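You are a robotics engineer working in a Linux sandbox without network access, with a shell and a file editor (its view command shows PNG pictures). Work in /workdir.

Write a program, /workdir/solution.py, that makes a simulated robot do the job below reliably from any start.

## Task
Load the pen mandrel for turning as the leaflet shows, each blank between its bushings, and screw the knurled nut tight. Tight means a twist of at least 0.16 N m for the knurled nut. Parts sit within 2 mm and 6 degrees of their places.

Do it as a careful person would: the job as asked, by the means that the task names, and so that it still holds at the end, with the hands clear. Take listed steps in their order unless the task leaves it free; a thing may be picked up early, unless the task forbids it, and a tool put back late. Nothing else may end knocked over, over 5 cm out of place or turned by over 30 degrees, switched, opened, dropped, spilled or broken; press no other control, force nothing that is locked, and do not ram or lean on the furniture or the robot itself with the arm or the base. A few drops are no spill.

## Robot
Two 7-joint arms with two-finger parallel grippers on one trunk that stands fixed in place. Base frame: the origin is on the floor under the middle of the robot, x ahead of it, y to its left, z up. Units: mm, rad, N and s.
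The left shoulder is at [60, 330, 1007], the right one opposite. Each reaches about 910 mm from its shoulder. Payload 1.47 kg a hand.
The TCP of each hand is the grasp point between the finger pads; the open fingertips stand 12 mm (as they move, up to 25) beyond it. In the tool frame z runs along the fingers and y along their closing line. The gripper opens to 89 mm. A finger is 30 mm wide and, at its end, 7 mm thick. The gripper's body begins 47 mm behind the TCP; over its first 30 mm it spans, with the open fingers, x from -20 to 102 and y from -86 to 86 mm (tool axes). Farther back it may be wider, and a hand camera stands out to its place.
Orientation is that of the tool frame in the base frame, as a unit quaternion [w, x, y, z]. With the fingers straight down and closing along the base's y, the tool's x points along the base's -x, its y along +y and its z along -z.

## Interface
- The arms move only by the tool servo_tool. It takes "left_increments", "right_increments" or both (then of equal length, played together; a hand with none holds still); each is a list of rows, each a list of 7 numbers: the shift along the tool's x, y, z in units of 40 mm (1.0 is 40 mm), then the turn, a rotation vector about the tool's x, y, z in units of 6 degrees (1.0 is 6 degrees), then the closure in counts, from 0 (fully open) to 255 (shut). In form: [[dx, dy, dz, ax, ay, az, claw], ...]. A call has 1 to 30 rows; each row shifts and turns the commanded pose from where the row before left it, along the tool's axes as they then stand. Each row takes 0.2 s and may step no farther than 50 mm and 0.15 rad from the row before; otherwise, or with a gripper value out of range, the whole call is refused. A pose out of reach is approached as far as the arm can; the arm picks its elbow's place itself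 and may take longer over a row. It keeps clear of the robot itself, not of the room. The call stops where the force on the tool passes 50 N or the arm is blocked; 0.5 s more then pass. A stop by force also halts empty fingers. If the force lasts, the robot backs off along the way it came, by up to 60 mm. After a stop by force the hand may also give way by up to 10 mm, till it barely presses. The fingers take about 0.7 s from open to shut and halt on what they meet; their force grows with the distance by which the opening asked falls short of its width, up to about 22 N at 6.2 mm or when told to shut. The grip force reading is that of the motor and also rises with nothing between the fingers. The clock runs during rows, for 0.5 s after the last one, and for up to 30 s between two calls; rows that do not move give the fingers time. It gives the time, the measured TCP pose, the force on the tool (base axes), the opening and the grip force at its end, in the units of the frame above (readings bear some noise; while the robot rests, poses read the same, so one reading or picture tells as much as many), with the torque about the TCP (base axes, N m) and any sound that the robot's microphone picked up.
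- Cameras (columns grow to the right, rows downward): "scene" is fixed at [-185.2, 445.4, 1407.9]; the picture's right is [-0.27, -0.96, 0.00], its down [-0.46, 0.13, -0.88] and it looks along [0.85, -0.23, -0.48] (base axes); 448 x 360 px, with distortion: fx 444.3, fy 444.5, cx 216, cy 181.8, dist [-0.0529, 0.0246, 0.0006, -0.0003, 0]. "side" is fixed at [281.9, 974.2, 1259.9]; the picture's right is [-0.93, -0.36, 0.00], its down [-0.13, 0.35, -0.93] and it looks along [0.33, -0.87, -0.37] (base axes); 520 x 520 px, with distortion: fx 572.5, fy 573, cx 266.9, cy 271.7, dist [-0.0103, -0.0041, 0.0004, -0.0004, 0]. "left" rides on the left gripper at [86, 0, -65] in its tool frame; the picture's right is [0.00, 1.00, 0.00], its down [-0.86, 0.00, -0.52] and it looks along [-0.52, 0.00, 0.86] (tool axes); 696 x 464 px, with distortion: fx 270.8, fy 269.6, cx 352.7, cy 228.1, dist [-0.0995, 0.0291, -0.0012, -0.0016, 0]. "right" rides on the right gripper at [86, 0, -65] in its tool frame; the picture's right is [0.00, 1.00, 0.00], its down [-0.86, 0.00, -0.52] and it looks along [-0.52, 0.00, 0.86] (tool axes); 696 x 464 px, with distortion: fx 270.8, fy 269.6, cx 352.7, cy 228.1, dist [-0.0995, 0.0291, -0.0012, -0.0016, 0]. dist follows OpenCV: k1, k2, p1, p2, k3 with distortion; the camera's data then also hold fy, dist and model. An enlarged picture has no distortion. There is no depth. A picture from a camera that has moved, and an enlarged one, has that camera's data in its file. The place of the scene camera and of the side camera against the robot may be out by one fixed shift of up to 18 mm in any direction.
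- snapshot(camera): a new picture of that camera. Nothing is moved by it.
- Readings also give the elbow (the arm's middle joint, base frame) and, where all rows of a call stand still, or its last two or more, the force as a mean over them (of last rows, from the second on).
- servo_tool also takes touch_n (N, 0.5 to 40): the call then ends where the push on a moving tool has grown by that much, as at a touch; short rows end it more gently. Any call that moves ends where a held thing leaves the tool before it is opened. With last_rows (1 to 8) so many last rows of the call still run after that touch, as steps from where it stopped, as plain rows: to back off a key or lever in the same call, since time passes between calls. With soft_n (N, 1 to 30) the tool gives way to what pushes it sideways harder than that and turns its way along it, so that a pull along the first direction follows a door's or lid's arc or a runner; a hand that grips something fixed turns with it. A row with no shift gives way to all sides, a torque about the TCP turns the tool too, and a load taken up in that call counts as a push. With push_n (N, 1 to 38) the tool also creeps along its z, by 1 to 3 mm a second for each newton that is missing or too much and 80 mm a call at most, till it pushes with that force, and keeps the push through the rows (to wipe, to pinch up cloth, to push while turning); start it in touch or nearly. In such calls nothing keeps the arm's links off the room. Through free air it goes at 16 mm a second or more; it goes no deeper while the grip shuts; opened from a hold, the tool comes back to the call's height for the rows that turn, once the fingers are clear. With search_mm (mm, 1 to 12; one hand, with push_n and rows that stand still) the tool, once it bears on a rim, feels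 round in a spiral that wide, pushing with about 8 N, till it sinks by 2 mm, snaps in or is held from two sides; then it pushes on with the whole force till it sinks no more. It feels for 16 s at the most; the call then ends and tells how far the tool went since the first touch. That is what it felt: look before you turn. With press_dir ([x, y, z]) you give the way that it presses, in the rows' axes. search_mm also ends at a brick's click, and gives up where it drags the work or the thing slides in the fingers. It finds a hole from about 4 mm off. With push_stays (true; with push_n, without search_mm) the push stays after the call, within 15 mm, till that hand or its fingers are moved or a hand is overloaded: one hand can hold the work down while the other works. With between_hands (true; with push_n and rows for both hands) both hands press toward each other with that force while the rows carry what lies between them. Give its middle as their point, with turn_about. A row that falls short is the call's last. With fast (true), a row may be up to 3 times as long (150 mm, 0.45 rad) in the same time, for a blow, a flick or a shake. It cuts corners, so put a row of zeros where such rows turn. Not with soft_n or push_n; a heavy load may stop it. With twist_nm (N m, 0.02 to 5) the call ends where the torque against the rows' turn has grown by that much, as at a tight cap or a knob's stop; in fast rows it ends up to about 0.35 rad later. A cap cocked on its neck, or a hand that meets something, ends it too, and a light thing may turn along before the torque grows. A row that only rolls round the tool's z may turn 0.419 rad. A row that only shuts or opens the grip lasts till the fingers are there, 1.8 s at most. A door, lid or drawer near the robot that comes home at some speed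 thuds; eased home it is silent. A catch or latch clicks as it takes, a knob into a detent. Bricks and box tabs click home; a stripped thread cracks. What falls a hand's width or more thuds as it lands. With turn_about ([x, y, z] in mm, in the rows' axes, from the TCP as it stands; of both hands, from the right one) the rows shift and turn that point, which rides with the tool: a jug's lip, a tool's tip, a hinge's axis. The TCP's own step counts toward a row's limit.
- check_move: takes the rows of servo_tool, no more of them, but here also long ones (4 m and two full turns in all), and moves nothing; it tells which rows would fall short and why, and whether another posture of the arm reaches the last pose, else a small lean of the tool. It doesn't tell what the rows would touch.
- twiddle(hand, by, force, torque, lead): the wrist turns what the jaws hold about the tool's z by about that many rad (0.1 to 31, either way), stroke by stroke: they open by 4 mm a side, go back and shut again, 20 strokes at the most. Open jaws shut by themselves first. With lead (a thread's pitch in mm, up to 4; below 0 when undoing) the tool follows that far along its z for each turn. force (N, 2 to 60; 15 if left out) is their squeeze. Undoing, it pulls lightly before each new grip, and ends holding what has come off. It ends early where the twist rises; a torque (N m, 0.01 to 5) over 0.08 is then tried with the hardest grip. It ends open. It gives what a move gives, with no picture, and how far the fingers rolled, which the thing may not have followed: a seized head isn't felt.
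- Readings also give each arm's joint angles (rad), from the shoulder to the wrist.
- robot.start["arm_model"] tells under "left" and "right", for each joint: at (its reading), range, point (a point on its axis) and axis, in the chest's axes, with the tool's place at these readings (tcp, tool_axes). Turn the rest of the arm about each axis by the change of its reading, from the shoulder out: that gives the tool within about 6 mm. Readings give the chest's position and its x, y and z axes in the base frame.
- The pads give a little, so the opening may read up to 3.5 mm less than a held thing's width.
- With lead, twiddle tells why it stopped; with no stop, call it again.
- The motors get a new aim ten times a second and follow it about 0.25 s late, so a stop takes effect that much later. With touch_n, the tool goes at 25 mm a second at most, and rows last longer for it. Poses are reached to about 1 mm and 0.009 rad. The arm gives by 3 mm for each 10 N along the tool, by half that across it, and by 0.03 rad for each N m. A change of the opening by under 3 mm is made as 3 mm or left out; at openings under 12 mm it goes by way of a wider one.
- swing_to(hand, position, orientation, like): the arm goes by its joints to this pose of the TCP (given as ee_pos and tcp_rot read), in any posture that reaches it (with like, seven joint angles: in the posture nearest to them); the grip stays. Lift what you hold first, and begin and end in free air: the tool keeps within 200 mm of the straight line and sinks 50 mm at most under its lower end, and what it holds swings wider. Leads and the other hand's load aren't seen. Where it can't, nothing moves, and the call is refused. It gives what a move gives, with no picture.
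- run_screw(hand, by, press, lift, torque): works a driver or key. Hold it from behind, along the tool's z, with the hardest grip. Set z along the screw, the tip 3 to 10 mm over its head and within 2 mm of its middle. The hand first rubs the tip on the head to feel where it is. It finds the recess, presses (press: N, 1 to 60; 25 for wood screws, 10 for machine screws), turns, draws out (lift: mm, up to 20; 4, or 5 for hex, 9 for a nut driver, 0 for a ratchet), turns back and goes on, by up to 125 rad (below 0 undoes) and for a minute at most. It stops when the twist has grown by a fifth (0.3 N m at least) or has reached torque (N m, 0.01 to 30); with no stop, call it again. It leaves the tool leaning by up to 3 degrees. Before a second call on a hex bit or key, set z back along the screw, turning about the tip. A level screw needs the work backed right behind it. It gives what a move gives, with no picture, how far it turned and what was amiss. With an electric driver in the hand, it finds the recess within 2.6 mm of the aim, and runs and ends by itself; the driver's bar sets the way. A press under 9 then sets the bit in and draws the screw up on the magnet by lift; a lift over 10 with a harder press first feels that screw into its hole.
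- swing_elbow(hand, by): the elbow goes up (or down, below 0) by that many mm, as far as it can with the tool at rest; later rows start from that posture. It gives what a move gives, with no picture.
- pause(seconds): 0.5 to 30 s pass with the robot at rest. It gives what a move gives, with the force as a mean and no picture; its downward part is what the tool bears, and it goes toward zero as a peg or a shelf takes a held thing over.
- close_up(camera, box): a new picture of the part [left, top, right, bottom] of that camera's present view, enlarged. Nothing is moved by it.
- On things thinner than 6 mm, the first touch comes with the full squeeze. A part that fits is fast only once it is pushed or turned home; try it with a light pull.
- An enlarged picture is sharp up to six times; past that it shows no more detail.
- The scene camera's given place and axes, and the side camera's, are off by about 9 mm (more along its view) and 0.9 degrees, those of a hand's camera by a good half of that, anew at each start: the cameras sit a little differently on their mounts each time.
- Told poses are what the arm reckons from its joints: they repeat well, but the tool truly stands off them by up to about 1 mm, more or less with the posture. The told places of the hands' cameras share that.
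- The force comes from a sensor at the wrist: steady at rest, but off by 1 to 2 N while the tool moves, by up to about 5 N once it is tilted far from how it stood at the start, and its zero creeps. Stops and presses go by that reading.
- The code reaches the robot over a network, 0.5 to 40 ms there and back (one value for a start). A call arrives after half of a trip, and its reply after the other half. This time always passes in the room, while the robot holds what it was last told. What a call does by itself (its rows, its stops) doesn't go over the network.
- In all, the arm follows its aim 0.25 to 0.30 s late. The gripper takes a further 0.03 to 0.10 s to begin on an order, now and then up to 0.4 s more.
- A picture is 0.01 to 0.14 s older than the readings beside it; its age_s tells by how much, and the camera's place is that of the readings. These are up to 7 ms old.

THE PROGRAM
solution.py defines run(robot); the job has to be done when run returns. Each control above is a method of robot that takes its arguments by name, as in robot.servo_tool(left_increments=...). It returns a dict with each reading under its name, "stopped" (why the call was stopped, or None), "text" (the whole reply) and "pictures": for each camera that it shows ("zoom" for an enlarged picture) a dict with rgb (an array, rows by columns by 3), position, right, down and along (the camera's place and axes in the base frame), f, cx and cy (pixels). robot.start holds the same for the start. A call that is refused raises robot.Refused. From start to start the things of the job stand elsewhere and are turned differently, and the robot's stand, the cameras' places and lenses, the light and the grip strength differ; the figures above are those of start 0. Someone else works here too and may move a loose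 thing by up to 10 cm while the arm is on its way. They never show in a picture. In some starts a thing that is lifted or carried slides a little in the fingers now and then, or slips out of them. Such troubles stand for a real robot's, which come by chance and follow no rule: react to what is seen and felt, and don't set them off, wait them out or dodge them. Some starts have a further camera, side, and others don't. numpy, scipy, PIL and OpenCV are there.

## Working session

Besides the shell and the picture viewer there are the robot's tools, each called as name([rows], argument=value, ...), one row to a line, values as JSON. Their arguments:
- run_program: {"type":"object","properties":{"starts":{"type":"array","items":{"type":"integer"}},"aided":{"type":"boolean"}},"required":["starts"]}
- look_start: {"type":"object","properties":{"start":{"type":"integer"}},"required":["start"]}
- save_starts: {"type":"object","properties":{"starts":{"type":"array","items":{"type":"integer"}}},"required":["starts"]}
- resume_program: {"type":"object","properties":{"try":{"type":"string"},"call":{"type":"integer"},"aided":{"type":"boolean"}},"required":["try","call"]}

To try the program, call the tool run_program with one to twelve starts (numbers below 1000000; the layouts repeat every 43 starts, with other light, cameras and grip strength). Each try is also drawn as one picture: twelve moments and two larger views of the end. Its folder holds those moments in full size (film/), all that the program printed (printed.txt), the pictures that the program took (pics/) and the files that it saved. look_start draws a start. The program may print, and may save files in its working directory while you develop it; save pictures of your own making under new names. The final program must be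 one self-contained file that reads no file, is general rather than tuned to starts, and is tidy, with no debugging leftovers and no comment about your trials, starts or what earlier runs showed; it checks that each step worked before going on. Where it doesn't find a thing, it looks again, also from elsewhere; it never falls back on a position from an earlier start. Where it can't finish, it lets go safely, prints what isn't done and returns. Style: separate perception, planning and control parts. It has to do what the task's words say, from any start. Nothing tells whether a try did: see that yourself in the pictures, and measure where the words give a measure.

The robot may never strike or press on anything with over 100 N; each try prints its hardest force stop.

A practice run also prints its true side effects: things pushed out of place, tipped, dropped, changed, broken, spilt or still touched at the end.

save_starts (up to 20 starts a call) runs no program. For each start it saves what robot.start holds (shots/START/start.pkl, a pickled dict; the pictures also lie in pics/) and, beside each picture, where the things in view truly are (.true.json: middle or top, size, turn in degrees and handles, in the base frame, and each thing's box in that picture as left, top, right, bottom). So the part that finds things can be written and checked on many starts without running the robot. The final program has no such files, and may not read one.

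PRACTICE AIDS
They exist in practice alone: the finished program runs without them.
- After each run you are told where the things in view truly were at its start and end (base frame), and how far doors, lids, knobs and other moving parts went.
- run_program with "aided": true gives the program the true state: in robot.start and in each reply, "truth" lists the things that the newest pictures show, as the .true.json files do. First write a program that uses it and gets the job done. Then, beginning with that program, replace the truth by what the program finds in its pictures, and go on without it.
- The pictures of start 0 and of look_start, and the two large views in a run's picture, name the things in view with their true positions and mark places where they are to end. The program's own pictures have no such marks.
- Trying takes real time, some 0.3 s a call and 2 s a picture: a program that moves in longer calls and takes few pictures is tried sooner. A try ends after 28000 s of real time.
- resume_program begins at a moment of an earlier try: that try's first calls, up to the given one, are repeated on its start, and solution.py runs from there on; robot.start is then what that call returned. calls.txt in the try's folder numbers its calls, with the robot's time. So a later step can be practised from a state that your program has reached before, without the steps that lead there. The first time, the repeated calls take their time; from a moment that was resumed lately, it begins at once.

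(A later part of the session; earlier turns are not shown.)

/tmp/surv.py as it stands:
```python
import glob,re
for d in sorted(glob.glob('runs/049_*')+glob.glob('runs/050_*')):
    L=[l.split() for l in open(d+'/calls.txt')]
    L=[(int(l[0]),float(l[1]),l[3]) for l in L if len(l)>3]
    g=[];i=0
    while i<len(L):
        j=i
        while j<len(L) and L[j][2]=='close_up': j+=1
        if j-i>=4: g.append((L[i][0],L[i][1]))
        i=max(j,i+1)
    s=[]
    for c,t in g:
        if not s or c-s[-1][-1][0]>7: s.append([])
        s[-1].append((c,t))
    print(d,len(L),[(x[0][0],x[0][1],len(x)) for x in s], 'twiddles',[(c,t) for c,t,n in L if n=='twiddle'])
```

```bash
cd /workdir && for p in "049_start352 62" "049_start354 224" "049_start356 107"; do set -- $p; echo "== $p"; awk -v c=$2 '$1>=c-30 && $1<=c {printf "%s:%s:%s  ", $1,$2,$4}' runs/$1/calls.txt; echo; done
cat > solution.py <<'E'
def run(robot):
    s = robot.start
    print("stopped:", s.get("stopped"))
    print({k: s[k] for k in s if k.endswith(("_opening", "_ee_pos"))})
E
```

```text
== 049_start352 62
32:38.3:close_up  33:38.4:close_up  34:56.4:servo_tool  35:59.0:swing_to  36:60.9:servo_tool  37:62.3:servo_tool  38:62.3:close_up  39:63.5:servo_tool  40:64.7:servo_tool  41:65.9:servo_tool  42:67.1:servo_tool  43:68.5:servo_tool  44:69.6:servo_tool  45:70.8:servo_tool  46:71.4:check_move  47:73.0:servo_tool  48:77.8:servo_tool  49:78.8:servo_tool  50:78.8:close_up  51:80.3:servo_tool  52:81.5:servo_tool  53:82.7:servo_tool  54:83.8:servo_tool  55:85.0:servo_tool  56:87.0:servo_tool  57:89.3:servo_tool  58:90.5:servo_tool  59:93.0:servo_tool  60:95.2:swing_to  61:95.2:close_up  62:96.7:servo_tool  
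== 049_start354 224
194:312.7:servo_tool  195:315.4:swing_to  196:317.5:servo_tool  197:317.5:close_up  198:318.7:servo_tool  199:319.9:servo_tool  200:321.1:servo_tool  201:322.2:servo_tool  202:323.6:servo_tool  203:324.7:servo_tool  204:325.9:servo_tool  205:328.1:servo_tool  206:330.9:servo_tool  207:334.1:swing_to  208:335.6:swing_to  209:336.9:swing_to  210:338.4:servo_tool  211:338.4:close_up  212:344.2:servo_tool  213:344.9:servo_tool  214:345.7:servo_tool  215:349.4:servo_tool  216:352.1:swing_to  217:353.9:swing_to  218:355.9:servo_tool  219:355.9:close_up  220:357.8:servo_tool  221:359.9:servo_tool  222:361.0:servo_tool  223:364.0:servo_tool  224:366.8:swing_to  
== 049_start356 107
77:119.5:servo_tool  78:120.7:servo_tool  79:121.9:servo_tool  80:123.9:servo_tool  81:126.4:servo_tool  82:128.9:servo_tool  83:130.1:servo_tool  84:132.6:servo_tool  85:136.5:swing_to  86:136.6:close_up  87:138.2:servo_tool  88:143.3:swing_to  89:143.4:close_up  90:146.4:swing_to  91:146.4:close_up  92:149.5:swing_to  93:149.5:close_up  94:152.7:servo_tool  95:154.6:swing_to  96:156.6:servo_tool  97:156.6:close_up  98:157.9:servo_tool  99:159.1:servo_tool  100:160.3:servo_tool  101:161.4:servo_tool  102:164.6:servo_tool  103:165.8:servo_tool  104:167.2:servo_tool  105:168.5:servo_tool  106:171.7:servo_tool  107:174.2:swing_to  
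```

resume_program(try="050_start358", call=45)

```text
start 358: the program ran to its end; ended at 71 s after 0 calls; force stops 0; side effects: none; picture: runs/051_start358/film.png
truly, at the start (base frame, mm): spacer middle [462.0, 317.0, 737.0], turned -104.0 degrees; steel bushing middle [491.0, 432.0, 754.0], turned -56.0 degrees; long pen blank middle [709.0, 228.0, 759.0], turned -5.0 degrees; brass bushing middle [519.0, 391.0, 758.0], turned -56.0 degrees; short pen blank middle [891.0, 173.0, 769.0], turned -169.0 degrees; black bushing middle [548.0, 349.0, 754.0], turned -56.0 degrees; spacer middle [678.0, 384.0, 737.0], turned -77.0 degrees; knurled nut middle [590.0, 379.0, 752.0], turned -56.0 degrees; bushing board middle [541.0, 405.0, 743.0], turned -56.0 degrees
truly, at the end (base frame, mm): spacer middle [462.0, 317.0, 737.0], turned -104.0 degrees; steel bushing middle [491.0, 432.0, 754.0], turned -56.0 degrees; long pen blank middle [709.0, 228.0, 759.0], turned -5.0 degrees; brass bushing middle [519.0, 391.0, 758.0], turned -56.0 degrees; short pen blank middle [891.0, 173.0, 769.0], turned -169.0 degrees; black bushing middle [548.0, 349.0, 754.0], turned -56.0 degrees; spacer middle [642.0, 351.0, 755.0], turned -61.0 degrees; knurled nut middle [590.0, 379.0, 752.0], turned -56.0 degrees; bushing board middle [541.0, 405.0, 743.0], turned -56.0 degrees; mandrel leaflet middle [803.0, 531.0, 863.0], turned -51.0 degrees; blank stand middle [841.0, 181.0, 743.0], turned -20.0 degrees; kit tray middle [363.0, 624.0, 748.0], turned -45.0 degrees
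stopped: stopped in row 8 (left hand): the held thing left the tool; the commanded pose is now the measured one
{'left_ee_pos': [634.1, 355.0, 831.1], 'left_opening': 0.0, 'right_ee_pos': [309.9, -330.0, 1171.7], 'right_opening': 88.7}
```

resume_program(try="050_start358", call=263)

```text
start 358: the program ran to its end; ended at 421 s after 0 calls; force stops 1, the hardest at 61 N; side effects: pen nut is still touched; picture: runs/052_start358/film.png
truly, at the start (base frame, mm): spacer middle [462.0, 317.0, 737.0], turned -104.0 degrees; steel bushing middle [491.0, 432.0, 754.0], turned -56.0 degrees; long pen blank middle [709.0, 228.0, 759.0], turned -5.0 degrees; brass bushing middle [519.0, 391.0, 758.0], turned -56.0 degrees; short pen blank middle [891.0, 173.0, 769.0], turned -169.0 degrees; black bushing middle [548.0, 349.0, 754.0], turned -56.0 degrees; spacer middle [678.0, 384.0, 737.0], turned -77.0 degrees; knurled nut middle [590.0, 379.0, 752.0], turned -56.0 degrees; bushing board middle [541.0, 405.0, 743.0], turned -56.0 degrees
truly, at the end (base frame, mm): spacer middle [663.0, 310.0, 913.0], turned -145.0 degrees; steel bushing middle [663.0, 310.0, 773.0], turned -95.0 degrees; long pen blank middle [663.0, 310.0, 805.0], turned -45.0 degrees; brass bushing middle [663.0, 310.0, 840.0], turned -72.0 degrees; short pen blank middle [663.0, 310.0, 870.0], turned -133.0 degrees; black bushing middle [663.0, 310.0, 896.0], turned -42.0 degrees; spacer middle [99.0, 131.0, 53.0], turned 19.0 degrees; knurled nut middle [590.0, 379.0, 772.0], turned -56.0 degrees; bushing board middle [541.0, 405.0, 743.0], turned -56.0 degrees; mandrel leaflet middle [803.0, 531.0, 863.0], turned -51.0 degrees; blank stand middle [841.0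, 181.0, 743.0], turned -20.0 degrees; kit tray middle [363.0, 624.0, 748.0], turned -45.0 degrees
stopped: None
{'left_ee_pos': [576.4, 378.7, 791.2], 'left_opening': 26.0, 'right_ee_pos': [309.8, -330.1, 1171.7], 'right_opening': 88.7}
```

resume_program(try="050_start360", call=153)

```text
start 360: the program ran to its end; ended at 236 s after 0 calls; force stops 0; side effects: none; picture: runs/053_start360/film.png
truly, at the start (base frame, mm): spacer middle [561.0, -204.0, 737.0], turned 10.0 degrees; steel bushing middle [617.0, 16.0, 754.0], turned -108.0 degrees; long pen blank middle [608.0, -382.0, 774.0], turned -74.0 degrees; brass bushing middle [589.0, -50.0, 758.0], turned -23.0 degrees; short pen blank middle [624.0, -440.0, 769.0], turned -74.0 degrees; black bushing middle [587.0, -80.0, 754.0], turned -108.0 degrees; spacer middle [556.0, -258.0, 737.0], turned 51.0 degrees; knurled nut middle [637.0, -95.0, 752.0], turned -108.0 degrees
truly, at the end (base frame, mm): spacer middle [688.0, -200.0, 771.0], turned 10.0 degrees; steel bushing middle [688.0, -200.0, 787.0], turned -140.0 degrees; long pen blank middle [688.0, -200.0, 819.0], turned -90.0 degrees; brass bushing middle [688.0, -200.0, 854.0], turned -90.0 degrees; short pen blank middle [630.0, -298.0, 754.0], turned -30.0 degrees; black bushing middle [587.0, -80.0, 754.0], turned -108.0 degrees; spacer middle [556.0, -258.0, 737.0], turned 51.0 degrees; knurled nut middle [637.0, -95.0, 752.0], turned -108.0 degrees; bushing board middle [627.0, -40.0, 743.0], turned -108.0 degrees; blank stand middle [616.0, -410.0, 743.0], turned -74.0 degrees; mandrel leaflet middle [966.0, -188.0, 863.0], turned -86.0 degrees
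stopped: stopped in row 12 (right hand): the held thing left the tool; the commanded pose is now the measured one
{'left_ee_pos': [309.7, 329.8, 1172.2], 'left_opening': 88.7, 'right_ee_pos': [621.3, -220.7, 809.6], 'right_opening': 0.0}
```

resume_program(try="050_start361", call=38)

```text
start 361: the program ran to its end; ended at 57 s after 0 calls; force stops 0; side effects: none; picture: runs/054_start361/film.png
truly, at the start (base frame, mm): spacer middle [754.0, 295.0, 737.0], turned 87.0 degrees; steel bushing middle [516.0, 450.0, 754.0], turned -60.0 degrees; long pen blank middle [744.0, 153.0, 774.0], turned -22.0 degrees; brass bushing middle [541.0, 407.0, 758.0], turned -60.0 degrees; short pen blank middle [822.0, 140.0, 769.0], turned 174.0 degrees; black bushing middle [566.0, 364.0, 754.0], turned -60.0 degrees; spacer middle [417.0, 392.0, 737.0], turned -15.0 degrees; knurled nut middle [611.0, 389.0, 752.0], turned -60.0 degrees
truly, at the end (base frame, mm): spacer middle [734.0, 388.0, 737.0], turned 87.0 degrees; steel bushing middle [516.0, 450.0, 754.0], turned -60.0 degrees; long pen blank middle [744.0, 153.0, 774.0], turned -22.0 degrees; brass bushing middle [541.0, 407.0, 758.0], turned -60.0 degrees; short pen blank middle [822.0, 140.0, 769.0], turned 174.0 degrees; black bushing middle [566.0, 364.0, 754.0], turned -60.0 degrees; spacer middle [417.0, 392.0, 737.0], turned -15.0 degrees; knurled nut middle [611.0, 389.0, 752.0], turned -60.0 degrees; mandrel leaflet middle [830.0, 531.0, 863.0], turned -60.0 degrees; blank stand middle [772.0, 141.0, 743.0], turned -22.0 degrees; bushing board middle [563.0, 420.0, 743.0], turned -60.0 degrees
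stopped: None
{'left_ee_pos': [750.0, 291.6, 1035.6], 'left_opening': 30.8, 'right_ee_pos': [310.2, -329.9, 1172.1], 'right_opening': 88.9}
```

resume_program(try="049_start352", call=72)

```text
start 352: the program ran to its end; ended at 115 s after 0 calls; force stops 0; side effects: none; picture: runs/055_start352/film.png
truly, at the start (base frame, mm): spacer middle [658.0, 407.0, 737.0], turned -42.0 degrees; steel bushing middle [470.0, 474.0, 754.0], turned -57.0 degrees; long pen blank middle [723.0, 143.0, 774.0], turned -83.0 degrees; brass bushing middle [497.0, 432.0, 758.0], turned -57.0 degrees; short pen blank middle [731.0, 83.0, 769.0], turned -83.0 degrees; black bushing middle [559.0, 330.0, 739.0], turned 73.0 degrees; spacer middle [674.0, 419.0, 737.0], turned 125.0 degrees; knurled nut middle [588.0, 412.0, 752.0], turned 121.0 degrees; bushing board middle [519.0, 446.0, 743.0], turned -57.0 degrees
truly, at the end (base frame, mm): spacer middle [658.0, 407.0, 737.0], turned -42.0 degrees; steel bushing middle [470.0, 474.0, 754.0], turned -57.0 degrees; long pen blank middle [723.0, 143.0, 774.0], turned -83.0 degrees; brass bushing middle [497.0, 432.0, 758.0], turned -57.0 degrees; short pen blank middle [731.0, 83.0, 769.0], turned -83.0 degrees; black bushing middle [559.0, 330.0, 739.0], turned 73.0 degrees; spacer middle [663.0, 310.0, 771.0], turned 84.0 degrees; knurled nut middle [588.0, 412.0, 752.0], turned 121.0 degrees; blank stand middle [727.0, 113.0, 743.0], turned -83.0 degrees; mandrel leaflet middle [815.0, 504.0, 863.0], turned -55.0 degrees
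stopped: None
{'left_ee_pos': [775.8, 118.4, 1046.9], 'left_opening': 88.9, 'right_ee_pos': [310.2, -329.9, 1172.1], 'right_opening': 88.9}
```

resume_program(try="049_start354", call=221)

```text
start 354: the program ran to its end; ended at 360 s after 0 calls; force stops 0; side effects: pen spacer1 is still touched; picture: runs/056_start354/film.png
truly, at the start (base frame, mm): spacer middle [608.0, 281.0, 737.0], turned 170.0 degrees; steel bushing middle [489.0, 395.0, 754.0], turned -36.0 degrees; long pen blank middle [754.0, 230.0, 774.0], turned -79.0 degrees; brass bushing middle [530.0, 366.0, 758.0], turned -36.0 degrees; short pen blank middle [756.0, 191.0, 769.0], turned 126.0 degrees; black bushing middle [570.0, 336.0, 754.0], turned -36.0 degrees; spacer middle [758.0, 328.0, 737.0], turned -108.0 degrees; knurled nut middle [601.0, 378.0, 752.0], turned -36.0 degrees
truly, at the end (base frame, mm): spacer middle [664.0, 310.0, 771.0], turned 156.0 degrees; steel bushing middle [664.0, 310.0, 787.0], turned -52.0 degrees; long pen blank middle [664.0, 310.0, 819.0], turned -45.0 degrees; brass bushing middle [663.0, 310.0, 854.0], turned -23.0 degrees; short pen blank middle [664.0, 310.0, 884.0], turned 135.0 degrees; black bushing middle [663.0, 310.0, 910.0], turned -20.0 degrees; spacer middle [610.0, 172.0, 737.0], turned 117.0 degrees; knurled nut middle [601.0, 378.0, 752.0], turned -36.0 degrees; blank stand middle [760.0, 201.0, 743.0], turned -79.0 degrees; bushing board middle [545.0, 387.0, 743.0], turned -36.0 degrees; mandrel leaflet middle [864.0, 432.0, 863.0], turned -49.0 degrees
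stopped: stopped in row 8 (left hand): the force on the tool changed by as much as was asked; the commanded pose now lies on the row's line, as far along as the tool got
{'left_ee_pos': [603.7, 182.4, 758.0], 'left_opening': 14.4, 'right_ee_pos': [309.8, -329.7, 1171.9], 'right_opening': 88.7}
```

resume_program(try="049_start356", call=104)

```text
start 356: the program ran to its end; ended at 167 s after 0 calls; force stops 0; side effects: none; picture: runs/057_start356/film.png
truly, at the start (base frame, mm): spacer middle [501.0, 521.0, 737.0], turned -94.0 degrees; steel bushing middle [442.0, 385.0, 754.0], turned -40.0 degrees; long pen blank middle [618.0, 196.0, 741.0], turned 45.0 degrees; brass bushing middle [480.0, 353.0, 758.0], turned -40.0 degrees; short pen blank middle [738.0, 146.0, 769.0], turned -30.0 degrees; black bushing middle [518.0, 321.0, 754.0], turned -40.0 degrees; spacer middle [787.0, 244.0, 737.0], turned 51.0 degrees; knurled nut middle [552.0, 361.0, 752.0], turned -40.0 degrees
truly, at the end (base frame, mm): spacer middle [501.0, 521.0, 737.0], turned -94.0 degrees; steel bushing middle [663.0, 310.0, 787.0], turned -89.0 degrees; long pen blank middle [567.0, 270.0, 741.0], turned -110.0 degrees; brass bushing middle [480.0, 353.0, 758.0], turned -40.0 degrees; short pen blank middle [738.0, 146.0, 769.0], turned -30.0 degrees; black bushing middle [518.0, 321.0, 754.0], turned -40.0 degrees; spacer middle [663.0, 309.0, 771.0], turned 6.0 degrees; knurled nut middle [552.0, 361.0, 752.0], turned -40.0 degrees; blank stand middle [712.0, 161.0, 743.0], turned -30.0 degrees; bushing board middle [497.0, 373.0, 743.0], turned -40.0 degrees; mandrel leaflet middle [834.0, 506.0, 863.0], turned -64.0 degrees
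stopped: None
{'left_ee_pos': [608.7, 200.4, 758.7], 'left_opening': 0.0, 'right_ee_pos': [310.4, -330.2, 1172.2], 'right_opening': 88.8}
```

```bash
cd /workdir && cp dev/final_candidate2.py solution.py && md5sum solution.py runs/050_start358/solution.py runs/049_start352/solution.py && python3 dev/lint.py; ls runs/050_start358/pics | grep png | tr '\n' ' ' | cut -c1-2500; echo; ls runs/049_start356/pics | grep png | tr '\n' ' ' | cut -c1-1200
```

```text
d283bb80fd456b77eacd5f27a1473fd6  solution.py
d283bb80fd456b77eacd5f27a1473fd6  runs/050_start358/solution.py
d283bb80fd456b77eacd5f27a1473fd6  runs/049_start352/solution.py
unused local spot_mandrel {'vote'}
unused local edges {'eye'}
unused local edges {'eye', 'step'}
unused local edges {'eye'}
unused local edges {'eye', 'step'}
no docstring: ['edges', 'residuals', 'tones', 'fitted']
2558 lines; longest 120 trailing 0 prints ['print(f"Not done: {reason}. Still to be fitted: {\', \'.join(kind.name for kind in left)}.")', 'print(f"Not cleared away: {trouble}.")', 'print("The mandrel is loaded and its nut is tight.")'] []
000_left.png 000_right.png 000_scene.png 000_side.png 004_zoom.png 006_zoom.png 009_zoom.png 011_zoom.png 014_zoom.png 016_zoom.png 020_zoom.png 025_zoom.png 026_zoom.png 027_zoom.png 028_zoom.png 030_zoom.png 031_zoom.png 032_zoom.png 033_zoom.png 035_zoom.png 036_zoom.png 037_zoom.png 038_zoom.png 044_zoom.png 057_zoom.png 061_zoom.png 062_zoom.png 063_zoom.png 064_zoom.png 067_zoom.png 068_zoom.png 069_zoom.png 070_zoom.png 072_zoom.png 073_zoom.png 074_zoom.png 075_zoom.png 077_zoom.png 078_zoom.png 079_zoom.png 080_zoom.png 086_zoom.png 097_zoom.png 109_zoom.png 114_zoom.png 128_zoom.png 141_zoom.png 146_zoom.png 157_zoom.png 160_zoom.png 173_zoom.png 178_zoom.png 188_zoom.png 201_zoom.png 205_zoom.png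 219_zoom.png 230_zoom.png 234_zoom.png 244_zoom.png 257_zoom.png 261_zoom.png 274_zoom.png 285_zoom.png 289_zoom.png 302_zoom.png 305_zoom.png 306_zoom.png 307_zoom.png 308_zoom.png 310_zoom.png 311_zoom.png 312_zoom.png 313_zoom.png 315_zoom.png 316_zoom.png 317_zoom.png 318_zoom.png 320_zoom.png 321_zoom.png 322_zoom.png 323_zoom.png 328_zoom.png 339_zoom.png 349_zoom.png 363_zoom.png 

000_left.png 000_right.png 000_scene.png 000_side.png 004_zoom.png 006_zoom.png 009_zoom.png 011_zoom.png 013_zoom.png 016_zoom.png 019_zoom.png 024_zoom.png 025_zoom.png 026_zoom.png 027_zoom.png 030_zoom.png 031_zoom.png 032_zoom.png 033_zoom.png 035_zoom.png 036_zoom.png 037_zoom.png 038_zoom.png 043_zoom.png 061_zoom.png 074_zoom.png 079_zoom.png 091_zoom.png 106_zoom.png 109_zoom.png 112_zoom.png 114_zoom.png 119_zoom.png 132_zoom.png 135_zoom.png 136_zoom.png 137_zoom.png 138_zoom.png 140_zoom.png 141_zoom.png 142_zoom.png 143_zoom.png 145_zoom.png 146_zoom.png 147_zoom.png 148_zoom.png 151_zoom.png 152_zoom.png 153_zoom.png 154_zoom.png 158_zoom.png 160_zoom.png 162_zoom.png 167_zoom.png 178_zoom.png 191_zoom.png 195_zoom.png 208_zoom.png 222_zoom.png 226_zoom.png 237_zoom.png 250_zoom.png 255_zoom.png 268_zoom.png 279_zoom.png 284_zoom.png 294_zoom.png 304_zoom.png 308_zoom.png 321_zoom.png 335_zoom.png 353_zoom.png 
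```

```bash
cd /workdir && python3 - <<'E'
from PIL import Image, ImageDraw
items=[('050_start358',n) for n in (289,302,305,306,307,308,328,363)]+[('049_start356',n) for n in (109,112,119,167)]
W,H=400,300
im=Image.new('RGB',(4*W,3*H))
for i,(d,n) in enumerate(items):
    p=Image.open(f'runs/{d}/pics/{n:03d}_zoom.png').convert('RGB'); p.thumbnail((W,H))
    ImageDraw.Draw(p).text((4,4),f'{d} {n}',fill=(255,255,0))
    im.paste(p,(i%4*W,i//4*H))
im.save('/tmp/setbacks.png')
E
```

```text
(no output)
```

View /tmp/setbacks.png

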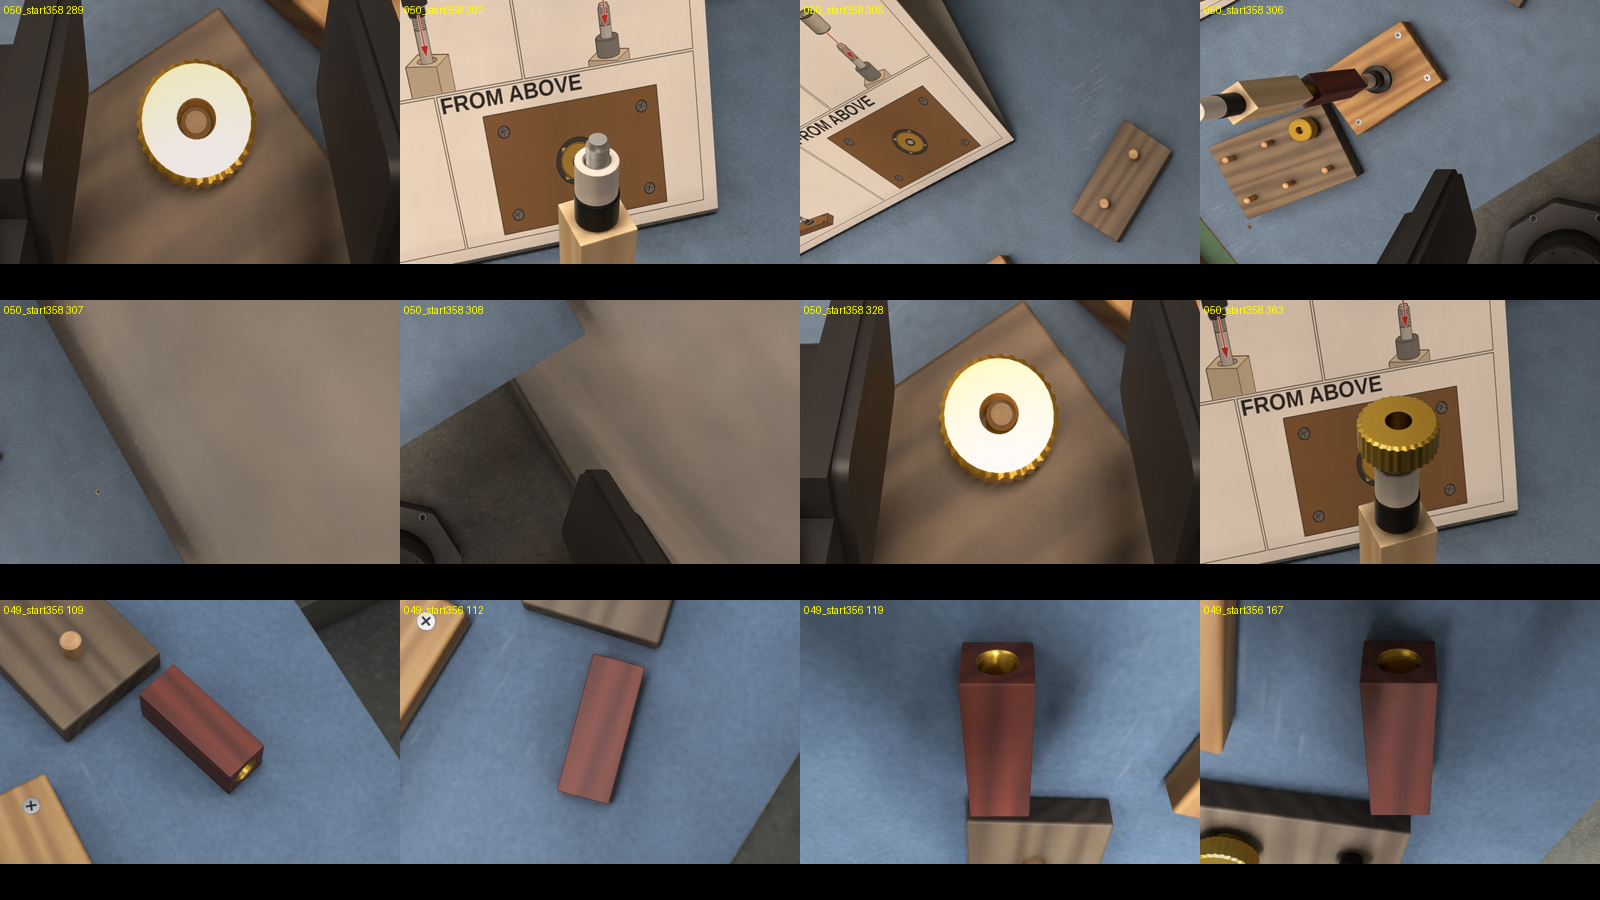

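run_program(starts=[364,365])

```text
start 364: the program ran to its end; ended at 547 s after 253 calls; force stops 0; side effects: none; picture: runs/058_start364/film.png
truly, at the start (base frame, mm): spacer middle [549.0, -256.0, 737.0], turned -132.0 degrees; steel bushing middle [610.0, -21.0, 754.0], turned -72.0 degrees; long pen blank middle [637.0, -376.0, 759.0], turned -44.0 degrees; brass bushing middle [626.0, -69.0, 758.0], turned -72.0 degrees; short pen blank middle [606.0, -474.0, 769.0], turned -106.0 degrees; black bushing middle [641.0, -116.0, 754.0], turned -72.0 degrees; spacer middle [557.0, -191.0, 737.0], turned 164.0 degrees; knurled nut middle [706.0, -111.0, 752.0], turned 97.0 degrees
truly, at the end (base frame, mm): spacer middle [688.0, -250.0, 771.0], turned -131.0 degrees; steel bushing middle [688.0, -250.0, 787.0], turned -105.0 degrees; long pen blank middle [688.0, -250.0, 819.0], turned 0.0 degrees; brass bushing middle [688.0, -250.0, 854.0], turned -108.0 degrees; short pen blank middle [688.0, -250.0, 884.0], turned -90.0 degrees; black bushing middle [688.0, -250.0, 910.0], turned -69.0 degrees; spacer middle [688.0, -250.0, 927.0], turned 134.0 degrees; knurled nut middle [688.0, -250.0, 942.0], turned -60.0 degrees
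The mandrel is loaded and its nut is tight.

start 365: the program ran to its end; ended at 557 s after 248 calls; force stops 0; side effects: none; picture: runs/058_start365/film.png
truly, at the start (base frame, mm): spacer middle [516.0, 335.0, 737.0], turned 81.0 degrees; steel bushing middle [448.0, 456.0, 754.0], turned -49.0 degrees; long pen blank middle [699.0, 223.0, 759.0], turned -168.0 degrees; brass bushing middle [481.0, 418.0, 758.0], turned -49.0 degrees; short pen blank middle [741.0, 59.0, 769.0], turned -128.0 degrees; black bushing middle [514.0, 380.0, 754.0], turned -49.0 degrees; spacer middle [442.0, 360.0, 737.0], turned 112.0 degrees; knurled nut middle [553.0, 415.0, 752.0], turned -49.0 degrees
truly, at the end (base frame, mm): spacer middle [663.0, 310.0, 771.0], turned 36.0 degrees; steel bushing middle [664.0, 310.0, 787.0], turned -93.0 degrees; long pen blank middle [664.0, 310.0, 819.0], turned -134.0 degrees; brass bushing middle [663.0, 310.0, 854.0], turned -42.0 degrees; short pen blank middle [664.0, 310.0, 884.0], turned -45.0 degrees; black bushing middle [663.0, 310.0, 910.0], turned -35.0 degrees; spacer middle [663.0, 310.0, 927.0], turned 67.0 degrees; knurled nut middle [663.0, 310.0, 942.0], turned -165.0 degrees
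The mandrel is loaded and its nut is tight.
```

View /workdir/runs/058_start364/film.png

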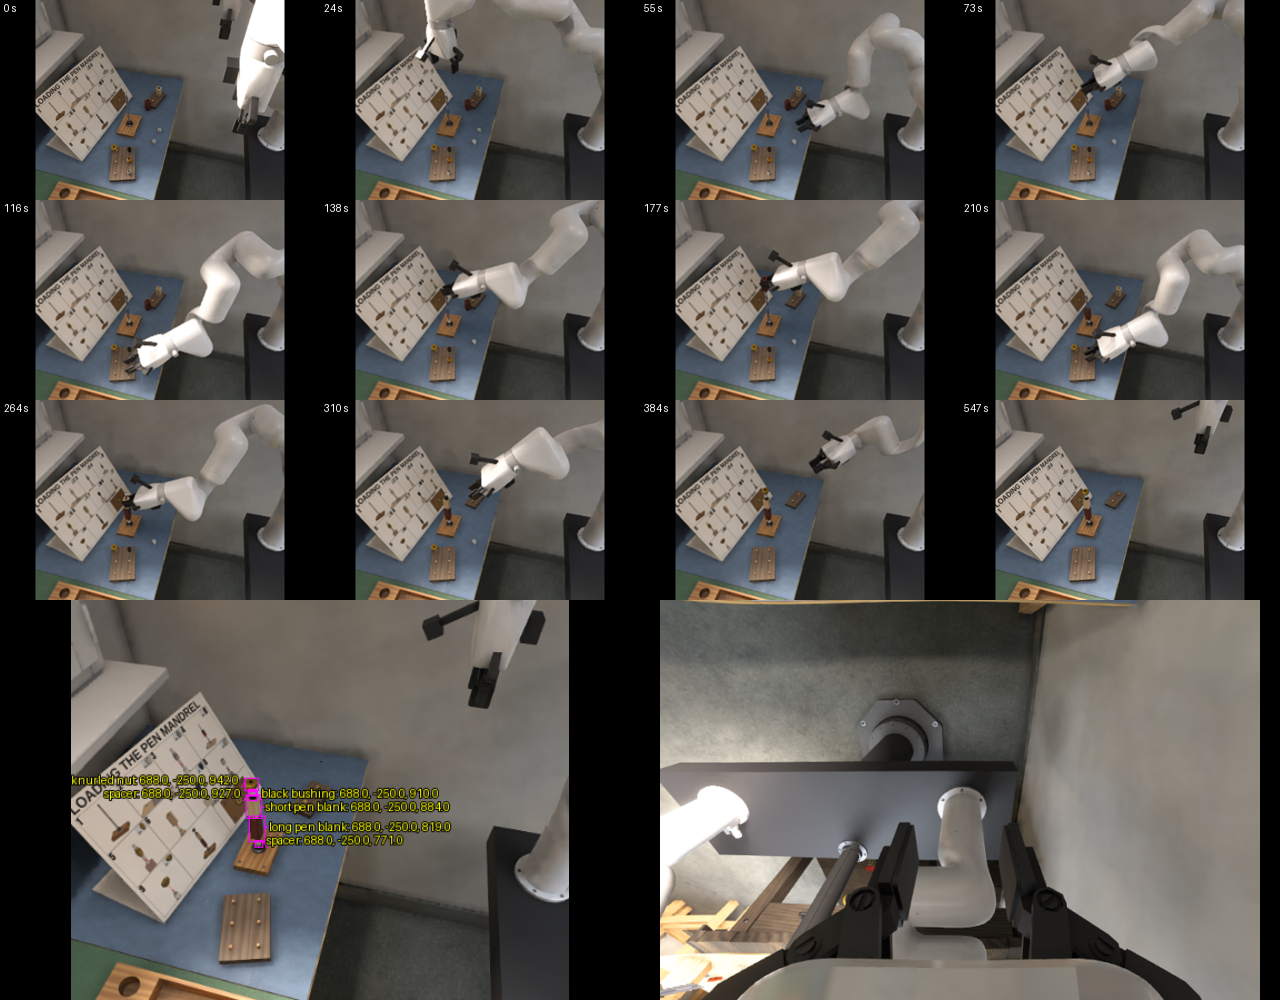

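```bash
cd /workdir && md5sum solution.py && sed -i "s#runs/050_\*')#runs/058_*')#; s#glob.glob('runs/049_\*')+##" /tmp/surv.py && python3 /tmp/surv.py
```

```text
d283bb80fd456b77eacd5f27a1473fd6  solution.py
runs/058_start364 253 [(20, 32.5, 3)] twiddles [(245, 456.5), (246, 523.0), (247, 535.0)]
runs/058_start365 248 [(20, 33.5, 3)] twiddles [(240, 466.0), (241, 532.6), (242, 545.4)]
```

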